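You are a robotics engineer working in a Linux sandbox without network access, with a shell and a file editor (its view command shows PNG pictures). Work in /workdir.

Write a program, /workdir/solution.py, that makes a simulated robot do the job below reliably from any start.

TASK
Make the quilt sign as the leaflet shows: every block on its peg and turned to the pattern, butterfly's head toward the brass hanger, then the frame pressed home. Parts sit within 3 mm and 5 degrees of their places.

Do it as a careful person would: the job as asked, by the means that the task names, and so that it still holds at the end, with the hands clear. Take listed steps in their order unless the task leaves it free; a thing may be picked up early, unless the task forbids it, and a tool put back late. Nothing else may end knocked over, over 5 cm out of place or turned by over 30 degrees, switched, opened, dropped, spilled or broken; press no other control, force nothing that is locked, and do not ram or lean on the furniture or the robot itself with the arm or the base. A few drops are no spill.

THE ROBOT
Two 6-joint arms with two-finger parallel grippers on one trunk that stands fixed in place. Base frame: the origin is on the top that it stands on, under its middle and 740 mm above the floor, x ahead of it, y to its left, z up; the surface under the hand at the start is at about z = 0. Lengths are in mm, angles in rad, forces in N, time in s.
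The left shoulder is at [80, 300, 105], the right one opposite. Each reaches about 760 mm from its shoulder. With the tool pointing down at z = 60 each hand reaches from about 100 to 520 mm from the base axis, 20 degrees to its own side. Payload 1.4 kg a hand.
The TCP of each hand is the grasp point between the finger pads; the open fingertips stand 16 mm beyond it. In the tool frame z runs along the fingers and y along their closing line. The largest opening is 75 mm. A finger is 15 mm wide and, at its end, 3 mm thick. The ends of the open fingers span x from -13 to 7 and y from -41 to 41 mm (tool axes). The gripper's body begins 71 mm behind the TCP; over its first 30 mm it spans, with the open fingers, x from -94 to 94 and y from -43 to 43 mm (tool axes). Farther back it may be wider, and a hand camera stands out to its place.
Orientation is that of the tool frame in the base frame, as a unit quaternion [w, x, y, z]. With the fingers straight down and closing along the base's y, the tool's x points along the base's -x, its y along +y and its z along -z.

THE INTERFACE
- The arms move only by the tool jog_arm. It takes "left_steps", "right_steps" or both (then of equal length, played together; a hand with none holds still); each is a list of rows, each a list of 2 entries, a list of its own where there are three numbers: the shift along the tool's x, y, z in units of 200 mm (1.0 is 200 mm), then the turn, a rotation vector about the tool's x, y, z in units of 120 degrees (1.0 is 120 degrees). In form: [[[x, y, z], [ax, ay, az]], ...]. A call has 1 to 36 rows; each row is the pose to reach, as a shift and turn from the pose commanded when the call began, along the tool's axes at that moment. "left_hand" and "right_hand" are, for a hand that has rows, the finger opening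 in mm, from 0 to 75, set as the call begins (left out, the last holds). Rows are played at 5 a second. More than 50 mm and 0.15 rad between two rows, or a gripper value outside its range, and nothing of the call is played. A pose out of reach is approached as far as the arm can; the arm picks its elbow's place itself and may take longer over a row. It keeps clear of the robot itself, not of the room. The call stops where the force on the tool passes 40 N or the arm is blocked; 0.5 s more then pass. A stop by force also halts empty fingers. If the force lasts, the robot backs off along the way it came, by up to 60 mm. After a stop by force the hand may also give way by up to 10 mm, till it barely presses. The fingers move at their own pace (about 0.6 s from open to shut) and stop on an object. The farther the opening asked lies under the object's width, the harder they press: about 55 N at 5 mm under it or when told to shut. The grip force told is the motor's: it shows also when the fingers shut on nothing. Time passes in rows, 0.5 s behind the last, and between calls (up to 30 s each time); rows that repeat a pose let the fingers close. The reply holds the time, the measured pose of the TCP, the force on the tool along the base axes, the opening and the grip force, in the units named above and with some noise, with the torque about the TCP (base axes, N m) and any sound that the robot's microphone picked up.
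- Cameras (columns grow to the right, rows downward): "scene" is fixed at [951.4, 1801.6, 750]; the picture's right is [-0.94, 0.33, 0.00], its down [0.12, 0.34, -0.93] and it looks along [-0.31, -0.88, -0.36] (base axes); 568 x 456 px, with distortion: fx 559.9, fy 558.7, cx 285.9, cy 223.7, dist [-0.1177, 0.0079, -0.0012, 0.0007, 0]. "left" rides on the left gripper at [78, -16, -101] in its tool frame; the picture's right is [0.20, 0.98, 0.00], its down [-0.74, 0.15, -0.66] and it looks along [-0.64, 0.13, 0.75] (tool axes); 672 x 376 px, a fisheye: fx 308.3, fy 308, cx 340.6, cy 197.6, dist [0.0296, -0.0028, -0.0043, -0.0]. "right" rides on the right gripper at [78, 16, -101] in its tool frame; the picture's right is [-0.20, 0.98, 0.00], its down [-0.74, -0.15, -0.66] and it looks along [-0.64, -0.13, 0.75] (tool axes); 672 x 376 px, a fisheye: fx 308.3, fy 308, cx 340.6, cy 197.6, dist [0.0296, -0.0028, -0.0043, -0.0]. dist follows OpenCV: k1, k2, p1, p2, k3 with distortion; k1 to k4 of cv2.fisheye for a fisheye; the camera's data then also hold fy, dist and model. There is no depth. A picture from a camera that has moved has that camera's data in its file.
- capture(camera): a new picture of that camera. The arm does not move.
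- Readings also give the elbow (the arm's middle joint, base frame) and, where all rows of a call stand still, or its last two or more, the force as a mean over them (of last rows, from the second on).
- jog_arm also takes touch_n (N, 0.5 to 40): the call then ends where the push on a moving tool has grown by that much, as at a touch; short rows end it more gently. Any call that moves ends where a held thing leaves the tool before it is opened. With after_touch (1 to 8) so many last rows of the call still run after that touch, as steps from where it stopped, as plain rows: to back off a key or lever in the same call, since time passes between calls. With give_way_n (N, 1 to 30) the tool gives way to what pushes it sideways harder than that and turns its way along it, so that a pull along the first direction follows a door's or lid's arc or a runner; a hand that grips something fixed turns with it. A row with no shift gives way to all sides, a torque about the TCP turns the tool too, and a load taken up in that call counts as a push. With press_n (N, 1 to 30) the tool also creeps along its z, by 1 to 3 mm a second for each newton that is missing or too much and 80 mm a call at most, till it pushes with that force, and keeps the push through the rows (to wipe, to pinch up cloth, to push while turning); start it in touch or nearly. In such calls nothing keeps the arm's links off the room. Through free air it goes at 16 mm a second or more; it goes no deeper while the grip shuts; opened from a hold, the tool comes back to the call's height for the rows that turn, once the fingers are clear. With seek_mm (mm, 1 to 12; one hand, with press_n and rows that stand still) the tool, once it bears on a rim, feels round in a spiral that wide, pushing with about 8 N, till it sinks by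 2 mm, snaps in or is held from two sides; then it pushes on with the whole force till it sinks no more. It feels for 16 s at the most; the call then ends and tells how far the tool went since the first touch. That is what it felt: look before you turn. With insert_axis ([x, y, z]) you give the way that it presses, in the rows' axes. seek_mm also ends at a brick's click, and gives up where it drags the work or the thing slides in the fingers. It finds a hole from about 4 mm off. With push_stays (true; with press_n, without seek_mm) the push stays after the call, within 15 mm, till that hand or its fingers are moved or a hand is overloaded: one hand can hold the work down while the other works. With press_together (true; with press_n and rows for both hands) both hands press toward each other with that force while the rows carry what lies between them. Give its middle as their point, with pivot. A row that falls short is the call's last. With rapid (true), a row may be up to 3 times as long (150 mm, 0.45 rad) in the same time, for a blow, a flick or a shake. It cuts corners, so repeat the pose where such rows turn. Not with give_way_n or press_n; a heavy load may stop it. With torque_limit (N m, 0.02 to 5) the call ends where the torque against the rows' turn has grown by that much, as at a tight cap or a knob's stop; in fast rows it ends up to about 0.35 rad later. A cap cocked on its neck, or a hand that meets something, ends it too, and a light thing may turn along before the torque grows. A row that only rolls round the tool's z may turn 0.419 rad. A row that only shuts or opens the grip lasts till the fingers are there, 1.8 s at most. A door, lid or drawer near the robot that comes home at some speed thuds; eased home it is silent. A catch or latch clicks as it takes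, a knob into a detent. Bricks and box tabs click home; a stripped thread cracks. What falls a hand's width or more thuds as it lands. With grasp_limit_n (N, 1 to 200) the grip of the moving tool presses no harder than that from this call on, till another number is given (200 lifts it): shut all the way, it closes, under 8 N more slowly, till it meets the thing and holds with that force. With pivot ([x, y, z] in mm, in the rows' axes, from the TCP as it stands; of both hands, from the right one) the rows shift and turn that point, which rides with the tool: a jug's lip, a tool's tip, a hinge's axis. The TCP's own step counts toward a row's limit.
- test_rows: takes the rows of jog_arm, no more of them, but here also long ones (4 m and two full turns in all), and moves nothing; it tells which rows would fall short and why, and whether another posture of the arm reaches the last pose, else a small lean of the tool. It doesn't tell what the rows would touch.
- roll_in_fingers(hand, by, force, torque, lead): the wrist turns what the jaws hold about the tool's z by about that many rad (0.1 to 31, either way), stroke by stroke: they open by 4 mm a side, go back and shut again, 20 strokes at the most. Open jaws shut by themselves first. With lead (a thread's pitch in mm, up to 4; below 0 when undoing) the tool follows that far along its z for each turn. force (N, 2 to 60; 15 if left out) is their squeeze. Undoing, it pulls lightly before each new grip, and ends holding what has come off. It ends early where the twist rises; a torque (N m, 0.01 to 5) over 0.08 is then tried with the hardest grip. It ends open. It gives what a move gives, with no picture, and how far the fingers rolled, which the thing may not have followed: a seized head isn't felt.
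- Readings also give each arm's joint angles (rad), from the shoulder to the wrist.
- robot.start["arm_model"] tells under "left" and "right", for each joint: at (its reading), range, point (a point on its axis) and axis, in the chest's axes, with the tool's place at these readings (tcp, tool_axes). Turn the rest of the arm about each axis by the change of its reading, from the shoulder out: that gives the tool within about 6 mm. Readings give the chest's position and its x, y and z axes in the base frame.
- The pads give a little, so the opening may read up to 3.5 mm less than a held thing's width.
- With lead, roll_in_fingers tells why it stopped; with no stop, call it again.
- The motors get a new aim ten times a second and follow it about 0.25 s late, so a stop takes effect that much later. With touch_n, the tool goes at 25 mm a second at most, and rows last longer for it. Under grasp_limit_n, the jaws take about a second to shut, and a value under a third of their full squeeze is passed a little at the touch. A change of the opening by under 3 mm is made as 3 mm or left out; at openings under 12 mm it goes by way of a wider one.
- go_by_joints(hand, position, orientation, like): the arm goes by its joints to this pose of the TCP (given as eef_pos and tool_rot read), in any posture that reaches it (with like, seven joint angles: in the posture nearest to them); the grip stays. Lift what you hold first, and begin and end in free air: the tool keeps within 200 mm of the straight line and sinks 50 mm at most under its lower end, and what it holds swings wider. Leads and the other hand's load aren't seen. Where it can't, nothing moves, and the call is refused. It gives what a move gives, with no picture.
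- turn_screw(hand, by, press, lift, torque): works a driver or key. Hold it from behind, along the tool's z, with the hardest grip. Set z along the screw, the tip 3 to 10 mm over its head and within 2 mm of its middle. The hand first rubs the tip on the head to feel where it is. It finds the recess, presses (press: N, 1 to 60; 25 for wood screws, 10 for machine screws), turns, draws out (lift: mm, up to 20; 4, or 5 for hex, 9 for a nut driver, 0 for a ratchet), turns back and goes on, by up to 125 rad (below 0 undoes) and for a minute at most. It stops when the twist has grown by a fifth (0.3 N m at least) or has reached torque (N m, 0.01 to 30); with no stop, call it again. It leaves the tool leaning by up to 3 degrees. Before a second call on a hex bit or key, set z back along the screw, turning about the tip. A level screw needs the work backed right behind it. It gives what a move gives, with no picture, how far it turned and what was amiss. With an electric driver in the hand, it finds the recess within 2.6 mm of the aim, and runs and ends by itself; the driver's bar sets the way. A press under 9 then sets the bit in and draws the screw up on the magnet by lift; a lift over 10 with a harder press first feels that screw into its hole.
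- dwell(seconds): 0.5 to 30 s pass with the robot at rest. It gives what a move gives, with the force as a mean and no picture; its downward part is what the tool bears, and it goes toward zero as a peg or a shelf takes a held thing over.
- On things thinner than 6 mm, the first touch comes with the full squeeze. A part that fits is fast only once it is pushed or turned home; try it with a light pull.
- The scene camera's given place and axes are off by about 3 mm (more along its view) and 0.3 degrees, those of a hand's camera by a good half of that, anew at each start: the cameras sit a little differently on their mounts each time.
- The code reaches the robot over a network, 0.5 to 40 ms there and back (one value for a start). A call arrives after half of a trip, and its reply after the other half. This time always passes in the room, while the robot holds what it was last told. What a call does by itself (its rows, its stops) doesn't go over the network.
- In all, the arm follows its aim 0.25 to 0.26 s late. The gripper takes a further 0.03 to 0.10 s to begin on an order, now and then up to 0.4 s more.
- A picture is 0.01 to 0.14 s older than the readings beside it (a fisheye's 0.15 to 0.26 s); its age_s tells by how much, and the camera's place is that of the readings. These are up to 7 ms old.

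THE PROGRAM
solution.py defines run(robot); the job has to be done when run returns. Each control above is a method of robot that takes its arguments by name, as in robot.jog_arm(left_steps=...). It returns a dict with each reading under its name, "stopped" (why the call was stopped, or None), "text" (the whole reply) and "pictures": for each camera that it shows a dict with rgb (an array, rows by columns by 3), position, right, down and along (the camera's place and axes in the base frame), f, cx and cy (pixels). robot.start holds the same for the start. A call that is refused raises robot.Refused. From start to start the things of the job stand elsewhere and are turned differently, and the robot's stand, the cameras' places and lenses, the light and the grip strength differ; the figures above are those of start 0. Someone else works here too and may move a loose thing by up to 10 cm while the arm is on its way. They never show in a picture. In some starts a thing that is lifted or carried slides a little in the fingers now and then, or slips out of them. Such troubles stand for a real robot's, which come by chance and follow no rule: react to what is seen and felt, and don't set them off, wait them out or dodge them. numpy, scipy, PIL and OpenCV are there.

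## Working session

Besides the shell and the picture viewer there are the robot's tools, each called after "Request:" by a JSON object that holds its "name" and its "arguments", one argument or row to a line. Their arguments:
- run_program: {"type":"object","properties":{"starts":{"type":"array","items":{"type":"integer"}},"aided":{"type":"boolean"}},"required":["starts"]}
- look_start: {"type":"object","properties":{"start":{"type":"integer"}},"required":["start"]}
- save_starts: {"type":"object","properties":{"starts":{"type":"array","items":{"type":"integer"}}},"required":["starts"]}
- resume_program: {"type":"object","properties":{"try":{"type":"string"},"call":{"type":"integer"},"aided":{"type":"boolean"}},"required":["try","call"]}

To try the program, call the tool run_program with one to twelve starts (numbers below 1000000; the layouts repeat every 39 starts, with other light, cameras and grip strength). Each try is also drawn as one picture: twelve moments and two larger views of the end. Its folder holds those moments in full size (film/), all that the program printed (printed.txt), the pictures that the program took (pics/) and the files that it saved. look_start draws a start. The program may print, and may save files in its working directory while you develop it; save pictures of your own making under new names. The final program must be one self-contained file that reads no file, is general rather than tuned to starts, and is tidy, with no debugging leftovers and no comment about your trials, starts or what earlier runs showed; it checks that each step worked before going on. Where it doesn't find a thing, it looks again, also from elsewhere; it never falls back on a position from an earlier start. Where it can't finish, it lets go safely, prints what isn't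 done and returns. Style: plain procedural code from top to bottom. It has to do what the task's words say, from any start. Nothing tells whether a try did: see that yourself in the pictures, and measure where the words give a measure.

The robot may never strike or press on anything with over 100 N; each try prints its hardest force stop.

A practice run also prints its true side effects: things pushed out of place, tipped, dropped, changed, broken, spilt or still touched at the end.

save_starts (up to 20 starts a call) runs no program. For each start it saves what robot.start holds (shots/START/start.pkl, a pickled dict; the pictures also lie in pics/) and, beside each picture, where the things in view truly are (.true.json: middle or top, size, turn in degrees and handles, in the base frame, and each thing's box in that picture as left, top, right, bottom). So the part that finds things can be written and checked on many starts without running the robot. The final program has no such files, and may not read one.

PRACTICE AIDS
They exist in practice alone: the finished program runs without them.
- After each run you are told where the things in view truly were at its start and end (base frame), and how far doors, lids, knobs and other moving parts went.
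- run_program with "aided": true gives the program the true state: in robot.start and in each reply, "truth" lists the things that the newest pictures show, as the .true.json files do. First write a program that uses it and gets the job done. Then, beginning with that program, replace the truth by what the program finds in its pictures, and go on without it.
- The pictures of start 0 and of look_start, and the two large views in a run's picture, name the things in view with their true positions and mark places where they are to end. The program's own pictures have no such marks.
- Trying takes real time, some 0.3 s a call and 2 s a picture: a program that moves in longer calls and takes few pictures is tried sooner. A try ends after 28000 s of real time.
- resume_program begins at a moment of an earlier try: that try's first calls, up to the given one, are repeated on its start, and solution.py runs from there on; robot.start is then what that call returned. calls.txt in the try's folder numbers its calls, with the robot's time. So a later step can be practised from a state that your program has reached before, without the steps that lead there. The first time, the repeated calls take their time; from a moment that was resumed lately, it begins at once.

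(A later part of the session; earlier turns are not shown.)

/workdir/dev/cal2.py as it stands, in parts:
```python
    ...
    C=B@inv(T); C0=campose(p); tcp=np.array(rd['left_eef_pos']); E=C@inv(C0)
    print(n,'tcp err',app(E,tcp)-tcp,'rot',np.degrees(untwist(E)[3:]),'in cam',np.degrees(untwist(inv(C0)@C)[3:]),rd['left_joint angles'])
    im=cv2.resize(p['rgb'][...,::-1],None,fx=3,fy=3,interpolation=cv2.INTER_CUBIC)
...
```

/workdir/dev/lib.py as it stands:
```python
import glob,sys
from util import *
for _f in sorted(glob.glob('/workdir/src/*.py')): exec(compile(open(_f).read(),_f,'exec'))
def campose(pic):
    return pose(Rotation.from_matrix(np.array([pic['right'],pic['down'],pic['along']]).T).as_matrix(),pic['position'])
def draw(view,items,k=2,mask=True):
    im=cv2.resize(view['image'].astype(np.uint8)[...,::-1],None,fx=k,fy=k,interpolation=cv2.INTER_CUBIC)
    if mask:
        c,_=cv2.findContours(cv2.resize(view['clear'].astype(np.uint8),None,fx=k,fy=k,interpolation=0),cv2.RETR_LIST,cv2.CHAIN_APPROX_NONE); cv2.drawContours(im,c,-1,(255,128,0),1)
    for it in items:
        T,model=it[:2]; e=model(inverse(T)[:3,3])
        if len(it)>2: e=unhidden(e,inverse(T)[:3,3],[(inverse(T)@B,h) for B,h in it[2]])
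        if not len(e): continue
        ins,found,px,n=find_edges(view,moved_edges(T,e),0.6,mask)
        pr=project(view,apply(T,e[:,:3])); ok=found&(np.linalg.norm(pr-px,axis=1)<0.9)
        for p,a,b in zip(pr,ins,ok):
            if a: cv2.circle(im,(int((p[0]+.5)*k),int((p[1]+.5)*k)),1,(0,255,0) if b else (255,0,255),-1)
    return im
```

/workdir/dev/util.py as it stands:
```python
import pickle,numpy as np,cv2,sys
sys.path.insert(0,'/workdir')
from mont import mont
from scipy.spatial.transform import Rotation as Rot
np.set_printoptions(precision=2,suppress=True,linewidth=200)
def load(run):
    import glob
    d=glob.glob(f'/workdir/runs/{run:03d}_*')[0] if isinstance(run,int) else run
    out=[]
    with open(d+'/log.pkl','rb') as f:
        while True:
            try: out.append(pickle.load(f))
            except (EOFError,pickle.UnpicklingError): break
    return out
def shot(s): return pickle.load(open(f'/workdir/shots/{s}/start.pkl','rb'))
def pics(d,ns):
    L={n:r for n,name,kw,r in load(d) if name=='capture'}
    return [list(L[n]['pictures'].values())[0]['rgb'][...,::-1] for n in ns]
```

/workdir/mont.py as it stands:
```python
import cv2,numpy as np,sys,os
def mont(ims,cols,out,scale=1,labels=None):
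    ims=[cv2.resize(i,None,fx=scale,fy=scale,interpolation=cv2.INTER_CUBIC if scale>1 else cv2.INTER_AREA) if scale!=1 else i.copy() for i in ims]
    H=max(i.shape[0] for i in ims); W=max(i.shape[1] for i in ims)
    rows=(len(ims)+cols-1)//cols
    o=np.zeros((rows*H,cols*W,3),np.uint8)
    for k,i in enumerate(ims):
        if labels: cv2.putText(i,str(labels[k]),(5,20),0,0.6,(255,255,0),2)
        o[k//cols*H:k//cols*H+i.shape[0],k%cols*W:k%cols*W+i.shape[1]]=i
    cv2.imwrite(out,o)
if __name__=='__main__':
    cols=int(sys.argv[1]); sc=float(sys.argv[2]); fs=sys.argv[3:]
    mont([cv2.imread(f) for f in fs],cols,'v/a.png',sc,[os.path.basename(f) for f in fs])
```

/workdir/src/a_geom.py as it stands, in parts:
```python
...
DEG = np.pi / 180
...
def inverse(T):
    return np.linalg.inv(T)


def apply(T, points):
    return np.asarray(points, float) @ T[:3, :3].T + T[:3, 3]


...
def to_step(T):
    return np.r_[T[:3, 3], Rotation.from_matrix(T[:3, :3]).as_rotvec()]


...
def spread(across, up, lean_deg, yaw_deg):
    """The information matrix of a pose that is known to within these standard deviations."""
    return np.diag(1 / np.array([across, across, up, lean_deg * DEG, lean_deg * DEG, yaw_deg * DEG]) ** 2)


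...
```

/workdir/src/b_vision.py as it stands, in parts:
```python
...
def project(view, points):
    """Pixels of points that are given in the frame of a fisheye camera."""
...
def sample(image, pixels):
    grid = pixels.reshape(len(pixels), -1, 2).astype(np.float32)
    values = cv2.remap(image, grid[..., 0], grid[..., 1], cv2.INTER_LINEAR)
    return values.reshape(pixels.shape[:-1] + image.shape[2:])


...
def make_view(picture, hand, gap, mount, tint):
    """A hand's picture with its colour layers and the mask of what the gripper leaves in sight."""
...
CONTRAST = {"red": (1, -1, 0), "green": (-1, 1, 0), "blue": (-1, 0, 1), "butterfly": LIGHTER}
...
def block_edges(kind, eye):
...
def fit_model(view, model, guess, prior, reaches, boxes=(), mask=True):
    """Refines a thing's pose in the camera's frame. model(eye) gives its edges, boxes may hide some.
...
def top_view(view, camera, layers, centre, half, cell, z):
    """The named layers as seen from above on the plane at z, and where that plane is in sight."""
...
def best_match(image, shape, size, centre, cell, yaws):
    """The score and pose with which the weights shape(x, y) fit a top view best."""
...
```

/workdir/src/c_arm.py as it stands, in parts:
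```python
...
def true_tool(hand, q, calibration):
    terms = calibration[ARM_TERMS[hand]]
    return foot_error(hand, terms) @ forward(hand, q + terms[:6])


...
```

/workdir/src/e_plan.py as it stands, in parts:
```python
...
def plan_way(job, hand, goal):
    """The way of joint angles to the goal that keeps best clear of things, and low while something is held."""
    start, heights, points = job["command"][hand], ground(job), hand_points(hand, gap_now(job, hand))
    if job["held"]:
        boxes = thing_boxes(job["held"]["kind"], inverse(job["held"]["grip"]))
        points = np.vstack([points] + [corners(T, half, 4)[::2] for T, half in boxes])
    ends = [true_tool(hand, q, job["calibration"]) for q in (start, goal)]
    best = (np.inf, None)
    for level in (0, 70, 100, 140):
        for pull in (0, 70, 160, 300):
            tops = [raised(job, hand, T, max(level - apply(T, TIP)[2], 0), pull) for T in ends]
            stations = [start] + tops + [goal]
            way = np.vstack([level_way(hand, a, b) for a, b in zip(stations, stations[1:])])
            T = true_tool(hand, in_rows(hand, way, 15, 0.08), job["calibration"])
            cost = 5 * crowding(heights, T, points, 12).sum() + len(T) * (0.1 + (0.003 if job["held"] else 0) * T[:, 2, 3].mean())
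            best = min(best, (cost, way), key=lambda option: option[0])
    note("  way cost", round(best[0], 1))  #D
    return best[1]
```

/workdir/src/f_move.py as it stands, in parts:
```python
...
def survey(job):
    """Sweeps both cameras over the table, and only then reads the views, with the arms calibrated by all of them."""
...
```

```bash
cd /workdir && cat runs/008_start0/notes.txt | cut -c1-220 | head -230
```

```text
2  way cost 175.1
3 travel l t 3.5 tip [246. 406.2 153.8] err [4.1 1.2 -1.2] 0.5 F [1.6, 0.6, 0.6] gap 75.0 
4  way cost 1575.9
5 travel l t 6.6 tip [270.1 283.7 153.5] err [0.9 2. -1.5] 0.8 F [-1.2, 0.3, -1.0] gap 75.0 
6  board left 0.99 156 True [0. 0. 2.1 -0.4 -0.8 0. ]
6  way cost 1400.8
7 travel l t 9.1 tip [225.4 164.4 152.8] err [4.5 -0.6 -2.2] 1.2 F [-1.2, 2.6, -2.0] gap 75.0 
8  board left 0.98 170 True [2.8 -6.1 1.4 -0.1 -0. -0.3]
8  way cost 1575.9
9 travel l t 11.9 tip [118.1 93.1 152.2] err [3.8 -4.1 -2.8] 1.3 F [0.7, 0.5, -0.7] gap 75.0 
10  board left 1.0 184 True [-1.3 0.1 0.3 -0.1 -0.3 0.1]
10  way cost 4727.7
11 travel l t 16.6 tip [201.6 439.1 140.6] err [0.2 -2.3 0.6] 0.2 F [1.6, 2.4, 2.2] gap 75.0 
11  way cost 175.1
12 travel r t 17.8 tip [245.3 -406.1 154.7] err [3.4 -1.1 -0.3] 0.4 F [0.7, -0.8, 0.8] gap 75.0 
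13  board right 0.0 0 False [0. 0. 0. 0. -0. 0.]
13  way cost 1575.9
14 travel r t 20.2 tip [271. -283.6 153.7] err [1.8 -1.9 -1.3] 0.8 F [-0.9, -0.3, -0.7] gap 75.0 
15  board right 0.29 9 False [-3.8 1.1 1.5 0.6 0.8 -0. ]
15  way cost 1575.9
16 travel r t 22.6 tip [222.2 -162.9 152.7] err [1.4 2.1 -2.3] 0.4 F [0.4, -1.3, -1.0] gap 75.0 
17  board right 0.24 19 False [1.9 -7.2 -1.7 0.8 0.9 -0.6]
17  way cost 1751.0
18 travel r t 25.2 tip [114.2 -98.3 156. ] err [-0.1 -1.1 1. ] 0.8 F [1.7, 2.2, 1.1] gap 75.0 
19  board right 0.99 135 True [-4.2 -0.7 0.9 -0.5 -0.4 0.1]
19 DUMP survey [('red', ([399.8, 350. ])), ('red', ([474.8, 305.4])), ('green', ([602.5, 285.4])), ('blue', ([270.4, 356.3])), ('blue', ([433.4, 191.7])), ('butterfly', ([455.9, 459. ])), ('green', ([175.3, -37.2])), ('f
19 PLAN (-1, 1) blue left True 0.5 [433.4 191.7] [356.2 137. ] 0.0
19  way cost 199.4
20 travel r t 30.4 tip [231.5 -400.4 141.4] err [-1.7 -0.4 1.4] 0.8 F [2.0, -1.1, 1.2] gap 75.0 
20  way cost 2.5
21 travel l t 33.4 tip [431.7 196.7 72.2] err [-1.7 4.9 1.2] 0.6 F [-4.2, 0.8, -0.9] gap 66.0 
22  board left 1.0 20 False [-0.3 -0. 0. 0. 0. 0.1]
23 move l t 38.5 tip [431.3 190.4 31.6] err [-0.4 0. -2.4] 0.3 F [1.0, 0.6, 1.1] gap 66.0 
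24 move l t 42.0 tip [430.8 189.3 34.1] err [-0.8 -1.1 0.1] 0.2 F [2.5, -0.8, 0.3] gap 66.0 
25 move l t 45.8 tip [431.6 190.1 13.7] err [-0.1 -0.2 0.7] 0.1 F [-3.8, 0.9, -0.9] gap 66.0 
26  board left 1.0 20 False [-1.1 -0. 0.2 0. 0. 0.2]
26  pregrasp [-0.5 -1.5 -0.4] [432. 191.5 0.8]
27 fingers l t 47.9 tip [431.5 190.1 13.4] err [0. 0. 0.] 0.0 F [-3.5, 0.3, -0.1] gap 46.9 
28 rise l t 49.4 tip [431.3 189.6 34.2] err [-0.2 -0.5 -7.2] 0.6 F [0.1, -0.1, -1.6] gap 46.9 
29  grip 0.94 47 1.0 True [0.9 0.1 1. -0.2 -0.2 0.7]
29  board left 1.0 20 False [-0.4 -0. 0.1 0. 0. 0.1]
29  way cost 5.0
30 travel l t 53.8 tip [357.9 136.6 61.4] err [2.5 -0.9 -5.6] 0.7 F [3.1, -1.4, 0.3] gap 46.9 
31 move l t 57.3 tip [354.5 137.9 54.2] err [-0.9 0.4 -1.7] 0.4 F [0.9, -0.2, -0.7] gap 46.9 
32 move l t 60.9 tip [355.1 137.2 56.9] err [-0.3 -0.3 0.9] 0.3 F [-0.6, 1.3, -0.4] gap 46.9 
33 move l t 64.4 tip [356. 137.4 54.5] err [0.6 -0.1 -1.5] 0.3 F [1.0, 0.3, 1.2] gap 46.9 
34  grip 0.78 39 1.0 True [0.8 0. -0.9 -1.5 -1.5 -1.4]
34  board left 0.98 95 True [-0.7 1.2 1. 0.2 0. 0.1]
34  above (-1, 1) [0.3 -0.4 23.4] [-1.4 -1. -1.6]
35 move l t 68.6 tip [356.1 137.9 55.6] err [0.7 0.3 1.1] 0.2 F [0.3, -0.1, -0.3] gap 46.9 
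36 move l t 72.2 tip [356.1 137. 54.2] err [0.7 -0.6 -0.3] 0.2 F [1.8, -0.9, 0.8] gap 46.9 
37 move l t 75.7 tip [354.9 138.9 53.5] err [-0.5 1.3 -1. ] 0.3 F [0.9, -1.2, 0.1] gap 46.9 
38 move l t 80.2 tip [356. 137.1 32.3] err [0.6 -0.4 0.8] 0.1 F [0.4, -0.2, 0.5] gap 46.9 
39  grip 0.93 46 1.0 True [-0. -0. 0.1 0.5 0.4 0.4]
39  board left 0.97 96 True [-0.3 0.1 0.7 0.1 -0. 0.2]
39  lowered (-1, 1) 1.0 [1.1 0. 1.8] [0.6 0.3 0.3]
40 fingers l t 82.3 tip [355.6 136.5 32. ] err [0. 0. 0.] 0.0 F [-0.2, -0.2, 0.0] gap 57.0 
41 rise l t 84.6 tip [355.2 136.4 87. ] err [-0.4 -0.1 -5. ] 0.7 F [-1.4, 2.2, -3.0] gap 57.0 
42  board left 0.91 143 True [1. -0.9 0.9 -0.2 -0. -0. ]
42  check (-1, 1) [((0.96), 61, (1.0), ([0.4, -0.5, -0.9, -0.3, 0.2, 0.5])), ((0.96), 61, (1.0), ([0.4, -0.5, -0.8, -0.3, 0.3, 0.5]))]
42 PLAN (0, 1) red left True 0.9 [396.5 351.4] [321.6 101.9] 0.0
42  way cost 1.5
43 travel l t 88.2 tip [393.2 351.9 70.8] err [-3.3 0.5 -0.2] 1.0 F [1.8, 0.3, 0.8] gap 66.0 
44  board left 1.0 2 False [-2.3 0. -0.4 -0.1 -0.1 0.4]
45 move l t 93.1 tip [397.5 349.8 32.8] err [-0.7 -0.4 -1.2] 0.4 F [1.1, 0.0, 0.0] gap 66.0 
46 move l t 96.8 tip [398.8 351.5 12.2] err [0.6 1.3 -0.8] 0.3 F [2.0, 0.4, -0.3] gap 66.0 
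47 move l t 100.3 tip [397.5 349.3 13.1] err [-0.7 -0.9 0.1] 0.1 F [-1.0, -0.2, -1.0] gap 66.0 
48  board left 0.0 0 False [0. 0. 0. 0. -0. -0.]
48  pregrasp [0.8 -0.4 0.7] [396.7 349.7 -0.4]
49 fingers l t 102.1 tip [398.1 349.7 13.7] err [0. 0. 0.] 0.0 F [1.3, 0.6, 0.1] gap 46.9 
50 rise l t 103.6 tip [397.3 350.9 33.1] err [-0.9 1.2 -8.6] 0.9 F [-0.5, 0.2, -1.5] gap 46.9 
51  grip 0.86 46 1.0 True [-0.2 1.2 -0.3 0.9 0.9 -0.5]
51  board left 0.0 0 False [0. 0. 0. -0. -0. -0.]
51  way cost 6.8
52 travel l t 108.3 tip [323. 102.4 63.9] err [0.7 1.1 -4.4] 1.3 F [3.5, -2.5, 0.2] gap 46.9 
53 move l t 111.8 tip [321.5 101.4 55.2] err [-0. 1. -2.1] 0.2 F [0.0, 0.7, -0.6] gap 46.9 
54 move l t 115.3 tip [321.8 99.8 56.4] err [0.3 -0.6 -0.8] 0.2 F [0.7, -0.9, -0.1] gap 46.9 
55 move l t 118.9 tip [320.6 101.1 58.8] err [-0.9 0.7 1.5] 0.2 F [1.4, -0.1, -0.2] gap 46.9 
56  grip 0.88 47 1.0 True [0.2 -0.3 -0.4 -0.3 -0.6 0.2]
56  board left 0.97 115 True [0.5 0.4 -0.4 0. -0.1 -0. ]
56  above (0, 1) [0.4 1.2 28.4] [-0.5 -0.7 0.2]
57 move l t 123.0 tip [321.1 100.3 53.4] err [-0.3 0. -1.2] 0.4 F [0.5, -0.4, -0.3] gap 46.9 
58 move l t 126.5 tip [321.7 98.7 54.3] err [0.3 -1.6 -0.2] 0.2 F [0.0, 0.3, -1.0] gap 46.9 
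59 move l t 130.1 tip [322.4 99.1 55.8] err [1. -1.2 1.2] 0.6 F [2.8, -1.6, 0.2] gap 46.9 
60 move l t 134.4 tip [322.5 100.6 37. ] err [0.3 -0.5 1.3] 0.3 F [0.0, -0.1, 1.1] gap 46.9 
61  grip 0.95 50 1.0 True [0.4 -0.1 0.2 -0.3 -0.9 0.4]
61  board left 0.96 106 True [0.5 0.3 0.2 0.2 0. 0.1]
61  lowered (0, 1) 5.102779119608823 [0.5 -0.7 6.1] [-0.3 -1. 0.5]
62 fingers l t 136.2 tip [322.4 100.9 37.2] err [0. 0. 0.] 0.0 F [0.0, 0.3, -0.9] gap 57.0 
63 rise l t 138.5 tip [321.5 102. 90.2] err [-0.9 1.1 -7. ] 0.9 F [-0.7, -0.3, -1.1] gap 57.0 
64  board left 0.93 175 True [0.1 -0.8 0.6 -0.2 -0.1 0. ]
64  check (0, 1) [((0.97), 62, (1.0), ([0.4, 0.5, -0.1, 1.3, -0.1, -0.1])), ((0.97), 62, (1.0), ([0.4, 0.5, 0. , 1.3, -0.3, -0. ]))]
64 PLAN (1, 1) green left True 0.7 [174. -40.] [287.1 67. ] 0.0
64  way cost 1.4
65 travel l t 141.3 tip [173.8 -38. 74.2] err [-0.2 2. 3.2] 0.5 F [1.0, 0.2, 1.2] gap 66.0 
66  board left 0.99 156 True [2.4 0.9 -0.7 0.2 -0.3 -0.2]
67 move l t 145.8 tip [174.7 -37.5 31.7] err [0.1 0.3 -2.3] 0.5 F [1.9, -3.2, 1.0] gap 66.0 
68 move l t 149.3 tip [174.2 -36.8 34.6] err [-0.4 1. 0.6] 0.1 F [-1.4, 0.4, -0.7] gap 66.0 
69 move l t 153.0 tip [174.7 -37.1 13.4] err [0.1 0.7 0.4] 0.2 F [0.2, -0.7, 0.2] gap 66.0 
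70  board left 0.94 136 True [-0.3 0.1 0.3 0.1 -0.2 0. ]
70  pregrasp [-2. -0.1 0. ] [176.6 -37.1 0.1]
71 fingers l t 154.8 tip [174.8 -37.5 13.4] err [0. 0. 0.] 0.0 F [0.7, 0.5, -0.7] gap 46.9 
72 rise l t 156.3 tip [174.5 -37.1 34.2] err [-0.3 0.4 -7.2] 0.8 F [-0.4, -0.3, -1.6] gap 46.9 
73  grip 0.88 44 1.0 True [0.3 1.7 -0.2 0.7 0.1 0.4]
73  board left 0.96 181 True [-0.2 -0.6 0.5 0. -0.1 0. ]
73  way cost 3.5
74 travel l t 159.1 tip [286.3 66.2 59.6] err [0.1 -2.3 -8.6] 1.1 F [0.1, -0.6, -2.0] gap 46.9 
75 move l t 162.6 tip [285.8 66.1 55.8] err [0.3 -1.4 -1.4] 0.2 F [1.4, -1.5, -0.5] gap 46.9 
76 move l t 166.1 tip [284.6 68.7 56. ] err [-0.8 1.1 -1.2] 0.3 F [0.0, 0.8, -0.7] gap 46.9 
77 move l t 169.7 tip [284.9 67.7 58.2] err [-0.5 0.1 1. ] 0.2 F [-1.5, 0.9, -0.2] gap 46.9 
78  grip 0.92 47 0.7154502 True [-0.2 -0.1 0.1 -0.2 0.4 -0. ]
78  board left 0.95 147 True [-1.1 0.2 0.5 -0.1 0. 0.2]
78  above (1, 1) [1.3 -0.9 27.7] [0.1 0.3 -0.1]
79 move l t 174.0 tip [287.2 69.2 54.6] err [1.1 1.3 0.2] 0.2 F [-1.7, 0.7, -0.5] gap 46.9 
80 move l t 177.5 tip [285.6 67.1 53.3] err [-0.5 -0.7 -1.1] 0.5 F [1.5, -2.8, 0.0] gap 46.9 
81 move l t 181.0 tip [285.1 68.1 53.1] err [-1.1 0.2 -1.3] 0.4 F [-0.5, 0.2, -1.1] gap 46.9 
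82 move l t 185.3 tip [287.5 68.8 37.7] err [0.5 0. 1.6] 0.3 F [-0.2, 0.1, -0.6] gap 46.9 
83  grip 1.0 51 0.6087891 True [0.1 -0.1 -0. -0.3 -0.2 -0.1]
83  board left 0.93 138 True [-0.4 -0.6 -0. -0.2 -0. 0. ]
83  lowered (1, 1) 5.746560847595675 [-0.7 1.2 7.8] [0.2 -0.1 0.2]
84 fingers l t 187.5 tip [287.7 67.8 38.1] err [0. 0. 0.] 0.0 F [-0.4, -0.4, 0.1] gap 57.0 
85 rise l t 189.8 tip [288.4 68.1 93. ] err [0.7 0.2 -5.1] 0.3 F [0.4, -1.0, -1.9] gap 57.0 
86  board left 0.95 210 True [-0.3 -0.7 0.7 -0.1 -0.1 0.1]
86  check (1, 1) [((0.9), 60, (1.0), ([0.1, 0.5, -1.3, -0. , 0.5, 0. ])), ((0.88), 59, (1.0), ([0.1, 0.4, -1.2, -0.1, 0.5, 0. ]))]
86 PLAN (-1, 0) red left True 1.6 [476. 306.4] [321.1 171.4] 0.0
86  way cost 2.0
87 travel l t 193.7 tip [462.9 307.5 76.4] err [1.9 1.3 5.4] 1.1 F [-0.5, -0.5, -0.3] gap 66.0 
88  board left 0.0 0 False [-0. 0. 0. 0. 0. -0.]
89 move l t 198.9 tip [475.2 305.3 32.9] err [-0.6 -0.7 -1.1] 0.3 F [-0.4, 0.2, 0.4] gap 66.0 
90 move l t 202.7 tip [475. 306.6 11.9] err [-0.7 0.6 -1.1] 0.2 F [2.3, 0.5, 1.1] gap 66.0 
91 move l t 206.2 tip [476.1 305.6 15.4] err [0.3 -0.4 2.4] 0.2 F [-0.7, 0.8, -0.5] gap 66.0 
92 move l t 209.7 tip [476.3 306.2 11.1] err [0.6 0.1 -1.9] 0.0 F [-0.6, -0.7, -0.4] gap 66.0 
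93  board left 0.0 0 False [0. 0. 0. -0. -0. -0.]
93  pregrasp [0.8 1.2 -2.5] [475.4 304.9 0.4]
94 move l t 213.6 tip [475.4 305.8 13.2] err [-0. 0.9 -0.2] 0.2 F [-3.2, 0.1, -1.1] gap 66.0 
95  board left 0.0 0 False [0. -0. 0. -0. -0. -0.]
95  pregrasp [-0.3 0.6 -0.6] [475.7 305.1 0.6]
96 fingers l t 215.6 tip [475.3 305.4 12.5] err [0. 0. 0.] 0.0 F [0.8, 1.5, 0.0] gap 46.9 
97 rise l t 217.1 tip [475.9 305.9 34.5] err [0.6 0.4 -6. ] 0.2 F [-2.8, -0.9, -1.8] gap 46.9 
98  grip 0.98 52 1.0 True [0.3 -0. 0.6 0.2 -0. -0.2]
98  board left 0.0 0 False [0. 0. 0. 0. 0. 0.]
98  way cost 11.5
99 travel l t 224.4 tip [322.3 169.6 66.4] err [1.1 -1.5 -1. ] 0.9 F [3.3, -0.8, -0.1] gap 46.9 
100 move l t 227.9 tip [318.5 171.4 55.5] err [-1.9 -0.5 -0.9] 0.2 F [-1.3, 0.5, -0.6] gap 46.9 
101 move l t 231.4 tip [320.9 172.3 56.2] err [0.5 0.3 -0.2] 0.1 F [0.0, -0.5, 0.2] gap 46.9 
102  grip 0.95 50 1.0 True [-0.2 0.2 -0.1 0.3 0.6 0.3]
102  board left 0.94 161 True [-0.7 -0.3 -0.5 0.1 0.2 0. ]
102  above (-1, 0) [-0.7 0.2 27.1] [0.5 0.5 0.1]
103 move l t 235.4 tip [320.2 173.1 54.1] err [-0.2 0.6 0.8] 0.1 F [-0.3, 0.1, -1.0] gap 46.9 
104 move l t 238.9 tip [321.9 173. 53.1] err [1.6 0.4 -0.2] 0.4 F [0.1, 0.6, -0.2] gap 46.9 
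105 move l t 242.4 tip [320.7 171.4 53.4] err [0.4 -1.2 0.1] 0.3 F [0.2, -0.5, 0.2] gap 46.9 
106 move l t 246.8 tip [321.5 171.6 36.8] err [0.3 -0.1 1.5] 0.3 F [2.0, -1.6, 0.9] gap 46.9 
107  grip 0.97 51 1.0 True [0. -0.1 0.2 -0. -0.1 -0. ]
107  board left 0.88 149 True [-0.8 -0.1 0.5 0.5 0.5 -0.3]
107  lowered (-1, 0) 6.284894654518159 [-0. -0.1 6.5] [0.1 -0.3 0.3]
108 fingers l t 248.8 tip [321.3 171.9 36.5] err [0. 0. 0.] 0.0 F [2.7, -0.9, 0.6] gap 57.0 
109 rise l t 251.2 tip [321.3 171.9 90. ] err [-0. 0. -6.5] 0.6 F [-0.1, -0.1, -2.3] gap 57.0 
110  board left 0.9 220 True [0.1 -1.1 -0.8 -0.1 -0.2 0.1]
110  check (-1, 0) [((0.86), 55, (1.0), ([-0. , -0.1, -0.2, -0.2, 0.7, 0.3])), ((0.9), 58, (1.0), ([0. , -0.3, 0. , -0.2, 0.8, 0.4]))]
110 PLAN (0, 0) butterfly left True 3.3 [455.9 460.7] [286.6 136.4] 0.0
110  way cost 4.2
111 travel l t 257.7 tip [434.6 449.9 73.4] err [1.9 -1.5 2.4] 1.2 F [-0.4, -0.3, 0.5] gap 66.0 
112  board left 0.0 0 False [0. 0. 0. 0. -0. 0.]
113 move l t 262.1 tip [455.1 460.3 34.1] err [-0.7 -0.9 0.1] 0.3 F [-1.4, -0.2, -0.8] gap 66.0 
114 move l t 265.8 tip [456.4 460.9 11.6] err [0.7 -0.3 -1.4] 0.1 F [-2.6, -0.7, -0.4] gap 66.0 
115 move l t 269.3 tip [455.8 459.6 11.2] err [0.1 -1.6 -1.8] 0.4 F [8.2, 4.7, 1.1] gap 66.0 
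116 move l t 272.9 tip [455.9 463.9 14.4] err [0.1 2.8 1.4] 0.6 F [-0.9, -1.0, -0.7] gap 66.0 
117  board left 0.0 0 False [0. 0. 0. 0. -0. 0.]
118 fingers l t 274.4 tip [455.9 463.9 14.4] err [0. 0. 0.] 0.0 F [-0.9, -0.3, -0.9] gap 66.0 
119 rise l t 276.7 tip [436.7 455.9 67.9] err [-19.2 -8. -6.4] 0.1 F [4.1, 1.4, 0.5] gap 66.0 
120  board left 0.0 0 False [-0. -0. 0. 0. -0. -0.]
120 PLAN (0, 0) butterfly left True 5.0 [454.3 461.3] [286.6 136.4] 10.000000000000012
120  way cost 0.3
121 travel l t 278.6 tip [452.3 460.3 65.7] err [-2. -1. -5.3] 1.3 F [4.5, 1.7, 1.5] gap 66.0 
122  board left 0.0 0 False [0. 0. -0. -0. 0. -0.]
123 move l t 282.9 tip [455.2 459.9 32.8] err [-1.5 0.1 -1.2] 0.4 F [-0.2, -0.3, 0.5] gap 66.0 
124 move l t 286.4 tip [457.5 459.7 34.6] err [0.8 -0.1 0.6] 0.1 F [0.5, 0.0, 0.1] gap 66.0 
125 move l t 290.1 tip [456.2 460.2 12.9] err [-0.5 0.4 -0.1] 0.2 F [0.2, -0.1, -0.3] gap 66.0 
126  board left 0.0 0 False [0. 0. 0. -0. 0. -0.]
127 fingers l t 291.8 tip [456.2 460.2 12.9] err [0. 0. 0.] 0.0 F [0.4, -0.8, -0.5] gap 66.0 
128 rise l t 294.1 tip [457.5 460.8 65.6] err [1.3 0.6 -7.3] 0.3 F [1.2, -0.2, -0.5] gap 66.0 
129  board left 0.0 0 False [0. 0. 0. 0. -0. 0.]
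129 PLAN (0, 0) butterfly left False 6.2 [456.7 460.3] [375. 325.] 0.0
129  way cost 2.0
130 travel l t 297.9 tip [451.2 461.5 71.1] err [-0.9 3. 5.1] 1.2 F [-5.3, -1.2, -1.8] gap 66.0 
131  board left 0.95 38 False [-4.9 -4.7 2.1 0.8 0.5 0.6]
132 move l t 302.3 tip [456.4 459. 28.2] err [0.5 1.2 -0.8] 0.3 F [-1.7, -0.9, -1.7] gap 66.0 
133 move l t 305.8 tip [456.8 458. 29.3] err [0.8 0.3 0.3] 0.3 F [2.5, 0.4, 0.5] gap 66.0 
134 move l t 309.5 tip [455.9 456.5 8.7] err [-0.1 -1.2 0.7] 0.2 F [0.7, 0.8, 1.0] gap 66.0 
135 move l t 313.1 tip [453.3 458.8 5.5] err [-2.6 1.1 -2.5] 0.4 F [-0.7, 0.2, -0.7] gap 66.0 
136 move l t 316.6 tip [456.1 458.2 8.4] err [0.1 0.5 0.4] 0.2 F [-1.7, -0.5, -0.6] gap 66.0 
137  board left 1.0 2 False [-0.8 -0. -1. -0.2 -0.2 0.2]
137  pregrasp [0.5 -1. 0.4] [455.6 459.1 -0. ]
138 fingers l t 318.3 tip [456.1 458.4 8.3] err [0. 0. 0.] 0.0 F [-3.5, -0.4, 0.9] gap 47.1 
139 rise l t 319.9 tip [456.5 458.5 32.6] err [0.3 0.1 -3.6] 0.3 F [-2.7, -0.8, -1.2] gap 47.1 
140  grip 0.54 23 0.28123316 False [1.1 -6.4 -19.5 3.2 0.8 -0.5]
140  board left 0.95 12 False [-0.4 -0.3 -1.2 -0.2 -0.1 0.1]
141 move l t 321.8 tip [455.4 458.6 10.6] err [-0.1 -0.5 2.6] 0.3 F [-1.6, -0.9, 0.0] gap 47.1 
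142 fingers l t 323.3 tip [456.4 457.5 10.5] err [0. 0. 0.] 0.0 F [-2.1, 0.1, -0.5] gap 66.0 
143 rise l t 325.6 tip [447.8 454.7 61.6] err [-8.5 -2.8 -8.9] 1.0 F [-0.1, -0.1, -1.8] gap 66.0 
144  board left 0.88 46 True [-2.6 -1.3 0.5 0.2 0.4 0.3]
144 PLAN (0, 0) butterfly left True 5.6 [453.5 456.5] [286.7 136.4] 0.0
144  way cost 2.0
145 travel l t 329.5 tip [434. 448.7 65.9] err [-0.8 -0.5 -5.1] 1.2 F [-0.7, -0.9, -0.8] gap 66.0 
146  board left 0.0 0 False [0. 0. 0. -0. 0. 0.]
147 move l t 333.9 tip [452.3 459.2 33. ] err [-1.1 0. -1. ] 0.4 F [0.7, 0.9, -0.3] gap 66.0 
148 move l t 337.6 tip [453.3 459.7 11.3] err [-0.1 0.6 -1.7] 0.2 F [3.2, 2.1, 0.9] gap 66.0 
149 move l t 341.1 tip [452.8 458.3 13.9] err [-0.6 -0.8 0.9] 0.3 F [-2.9, -0.5, -1.3] gap 66.0 
150 move l t 344.6 tip [453. 458.4 12.9] err [-0.4 -0.8 -0.1] 0.1 F [-2.7, -1.8, -0.7] gap 66.0 
151  board left 0.0 0 False [0. 0. 0. 0. -0. 0.]
152 fingers l t 346.2 tip [453.2 458.1 13. ] err [0. 0. 0.] 0.0 F [-3.1, -1.1, -1.1] gap 66.0 
153 rise l t 348.5 tip [440.7 452.4 68.4] err [-12.5 -5.6 -4.6] 0.3 F [5.0, 1.7, 0.6] gap 66.0 
154  board left 0.0 0 False [0. 0. 0. -0. -0. -0.]
154 PLAN (0, 0) butterfly left False 6.2 [453.8 457.5] [375. 325.] 10.000000000000012
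154  way cost 2.0
155 travel l t 352.7 tip [451.6 460.4 60.8] err [-2.2 2.9 -5.2] 1.3 F [1.1, 0.7, 0.2] gap 66.0 
156  board left 0.89 53 True [-2.7 -0.9 -0.6 0.5 0.4 0.4]
157 move l t 357.2 tip [454.2 457. 29.1] err [-0.7 1. 0.1] 0.1 F [4.2, 2.2, 1.0] gap 66.0 
158 move l t 360.9 tip [454. 455.2 3.8] err [-0.8 -0.8 -4.2] 0.4 F [1.9, 0.8, -0.3] gap 66.0 
159 move l t 364.4 tip [455.2 455.9 9.3] err [0.3 -0. 1.3] 0.1 F [1.3, 1.2, 0.4] gap 66.0 
160 move l t 367.9 tip [455.5 455.4 10.1] err [0.7 -0.6 2.1] 0.4 F [1.0, 0.1, -0.2] gap 66.0 
161  board left 0.94 12 False [-0.1 0.1 -0.7 -0.3 0.1 0.1]
162 fingers l t 369.4 tip [455.5 455.4 10.1] err [0. 0. 0.] 0.0 F [0.6, 0.3, 1.3] gap 66.0 
163 rise l t 371.8 tip [454.1 454.9 62.7] err [-1.4 -0.5 -7.4] 1.0 F [0.3, -0.7, -2.7] gap 66.0 
164  board left 0.88 54 True [-2.2 -0.7 0.5 0.4 0.3 0.5]
164 PLAN (0, 0) butterfly left False 6.4 [454.4 456.4] [375. 325.] 19.999999999999993
164  way cost 2.0
165 travel l t 375.7 tip [452.3 455.7 61.7] err [-2.1 -0.8 -4.3] 1.3 F [3.3, 1.7, 0.7] gap 66.0 
166  board left 0.0 0 False [0. 0. 0. -0. 0. -0.]
167 move l t 380.1 tip [452.5 456.9 28.5] err [-1.6 0.1 -0.5] 0.5 F [-1.1, -0.6, -0.9] gap 66.0 
```

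```bash
cd /workdir/dev && cat > p1.py <<'E'
from util import *
import sys
d=sys.argv[1]; ns=[int(a) for a in sys.argv[4:]]
mont(pics('/workdir/runs/'+d,ns),int(sys.argv[2]),'/workdir/v/a.png',float(sys.argv[3]),ns)
E
python3 p1.py 008_start0 2 1.3 112 117 137 140
```

```text
(no output)
```

View /workdir/v/a.png

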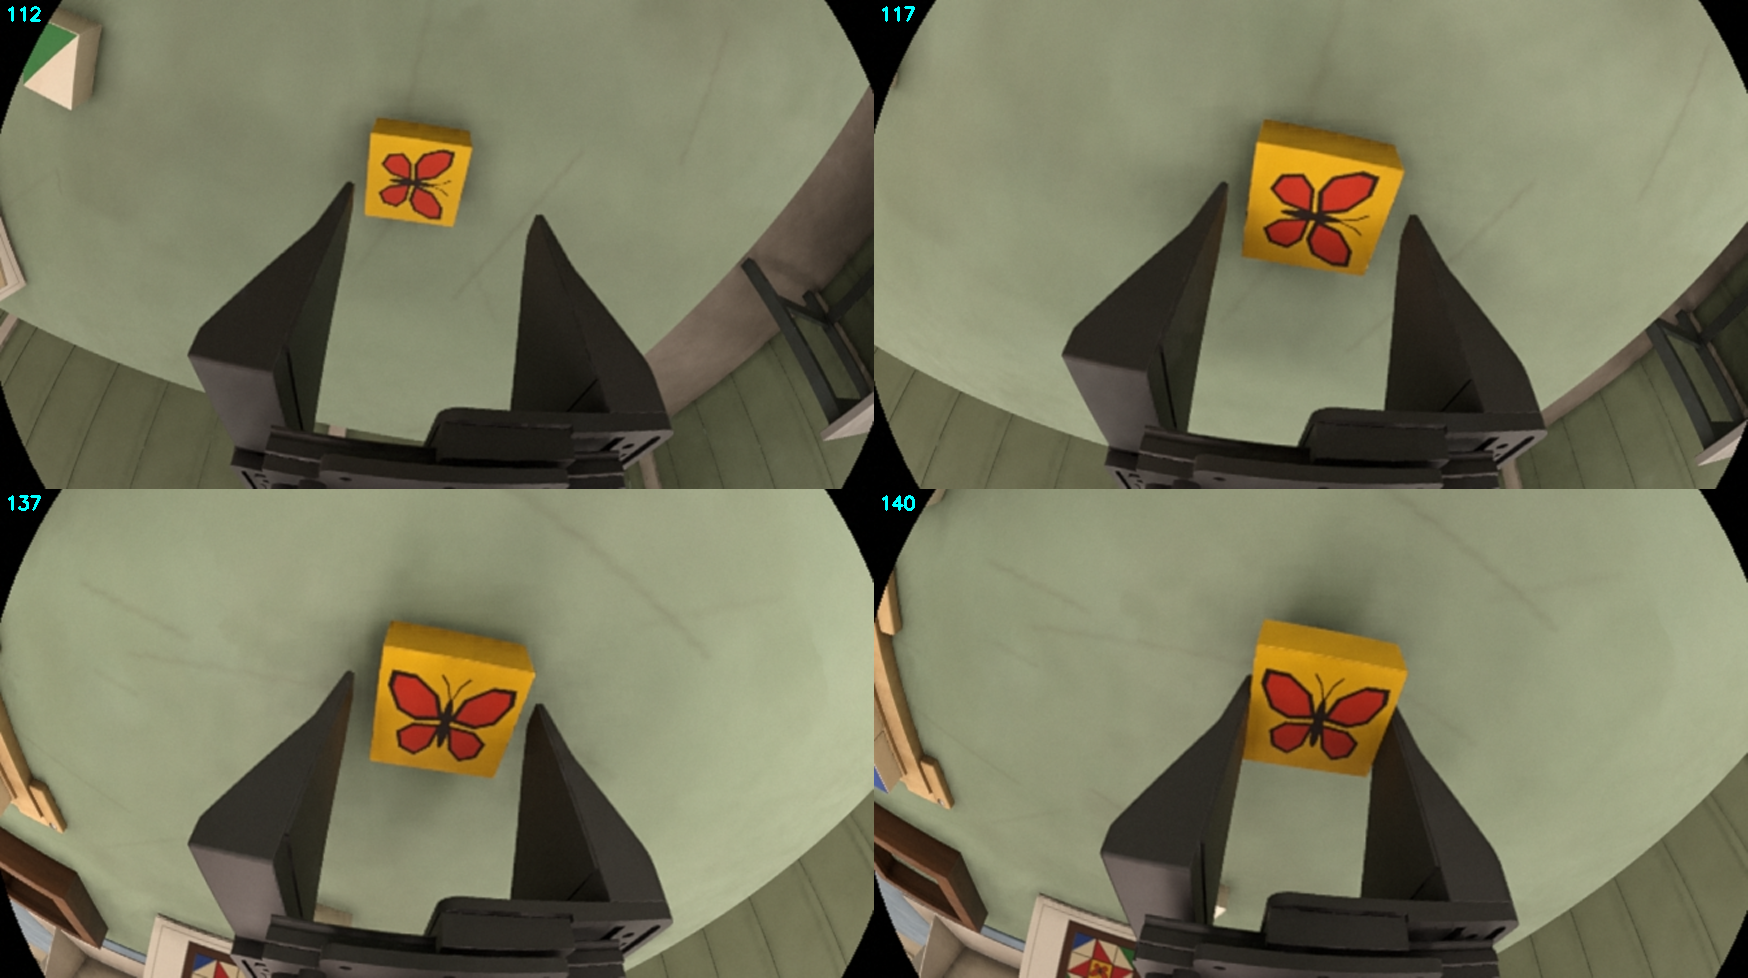

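```bash
cd /workdir/dev && cat > t_fly.py <<'E'
from lib import *
import lib
lib.note=lambda *a:None
d='/workdir/runs/008_start0'
L=load(d); job=pickle.load(open(d+'/survey.pkl','rb'))
R={n:r for n,name,kw,r in L}
lib.CONTRAST['butterfly']=(1,0,-1)
def be(eye):
    e=block_edges('butterfly',eye); e[:,6:9]=0; return e
tops=[]
for n,yaw in ((117,None),(126,None),(137,None),(151,None),(161,None)):
    pic=R[n]['pictures']['left']; r=R[n-1]
    v=make_view(pic,'left',r['left_finger_gap'],job['mount']['left'],job['tint']['left'])
    cam=true_tool('left',np.delete(r['left_joint angles'],2),job['calibration'])@job['mount']['left']
    c=(455,459)
    layer,clear=top_view(v,cam,['butterfly'],c,70,2,20)
    sc,T=best_match((2*layer[...,0]-1)*clear,butterfly_shape,42,c,2,np.arange(0,360,5)*DEG)
    f=fit_model(v,be,inverse(cam)@T,spread(10,5,1,10),(4,2.5,1.2,0.7))
    print(n,sc,f['share'],f['count'],to_step(cam@f['pose']))
    s=np.arange(-26,26.01,0.0625); x,y=np.meshgrid(s,-s)
    tops.append(sample(v['image'],project(v,apply(f['pose'],np.stack([x,y,0*x+20],-1)))))
top=np.mean(tops,0).astype(np.uint8)[...,::-1].copy()
cv2.imwrite('/workdir/v/fly.png',top)
for k in range(-24,25,4):
    p=int((k+26)*16); cv2.line(top,(p,0),(p,832),(255,255,255),1); cv2.line(top,(0,p),(832,p),(255,255,255),1); cv2.putText(top,str(k),(p+2,14),0,0.45,(255,0,0),1); cv2.putText(top,str(-k),(2,p-2),0,0.45,(255,0,0),1)
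cv2.imwrite('/workdir/v/a.png',top)
E
python3 t_fly.py
```

```text
117 0.7743366 1.0 54 [455.91 460.55   3.41   0.    -0.01   0.97]
126 0.7611725 1.0 54 [457.05 460.09   3.16   0.    -0.02   0.96]
137 0.74542487 1.0 54 [456.48 459.22   3.08  -0.    -0.01   0.97]
151 0.7264464 1.0 54 [454.77 458.39   2.82   0.    -0.01   0.95]
161 0.758964 1.0 54 [455.9  457.26   2.74  -0.01  -0.01   0.95]
```

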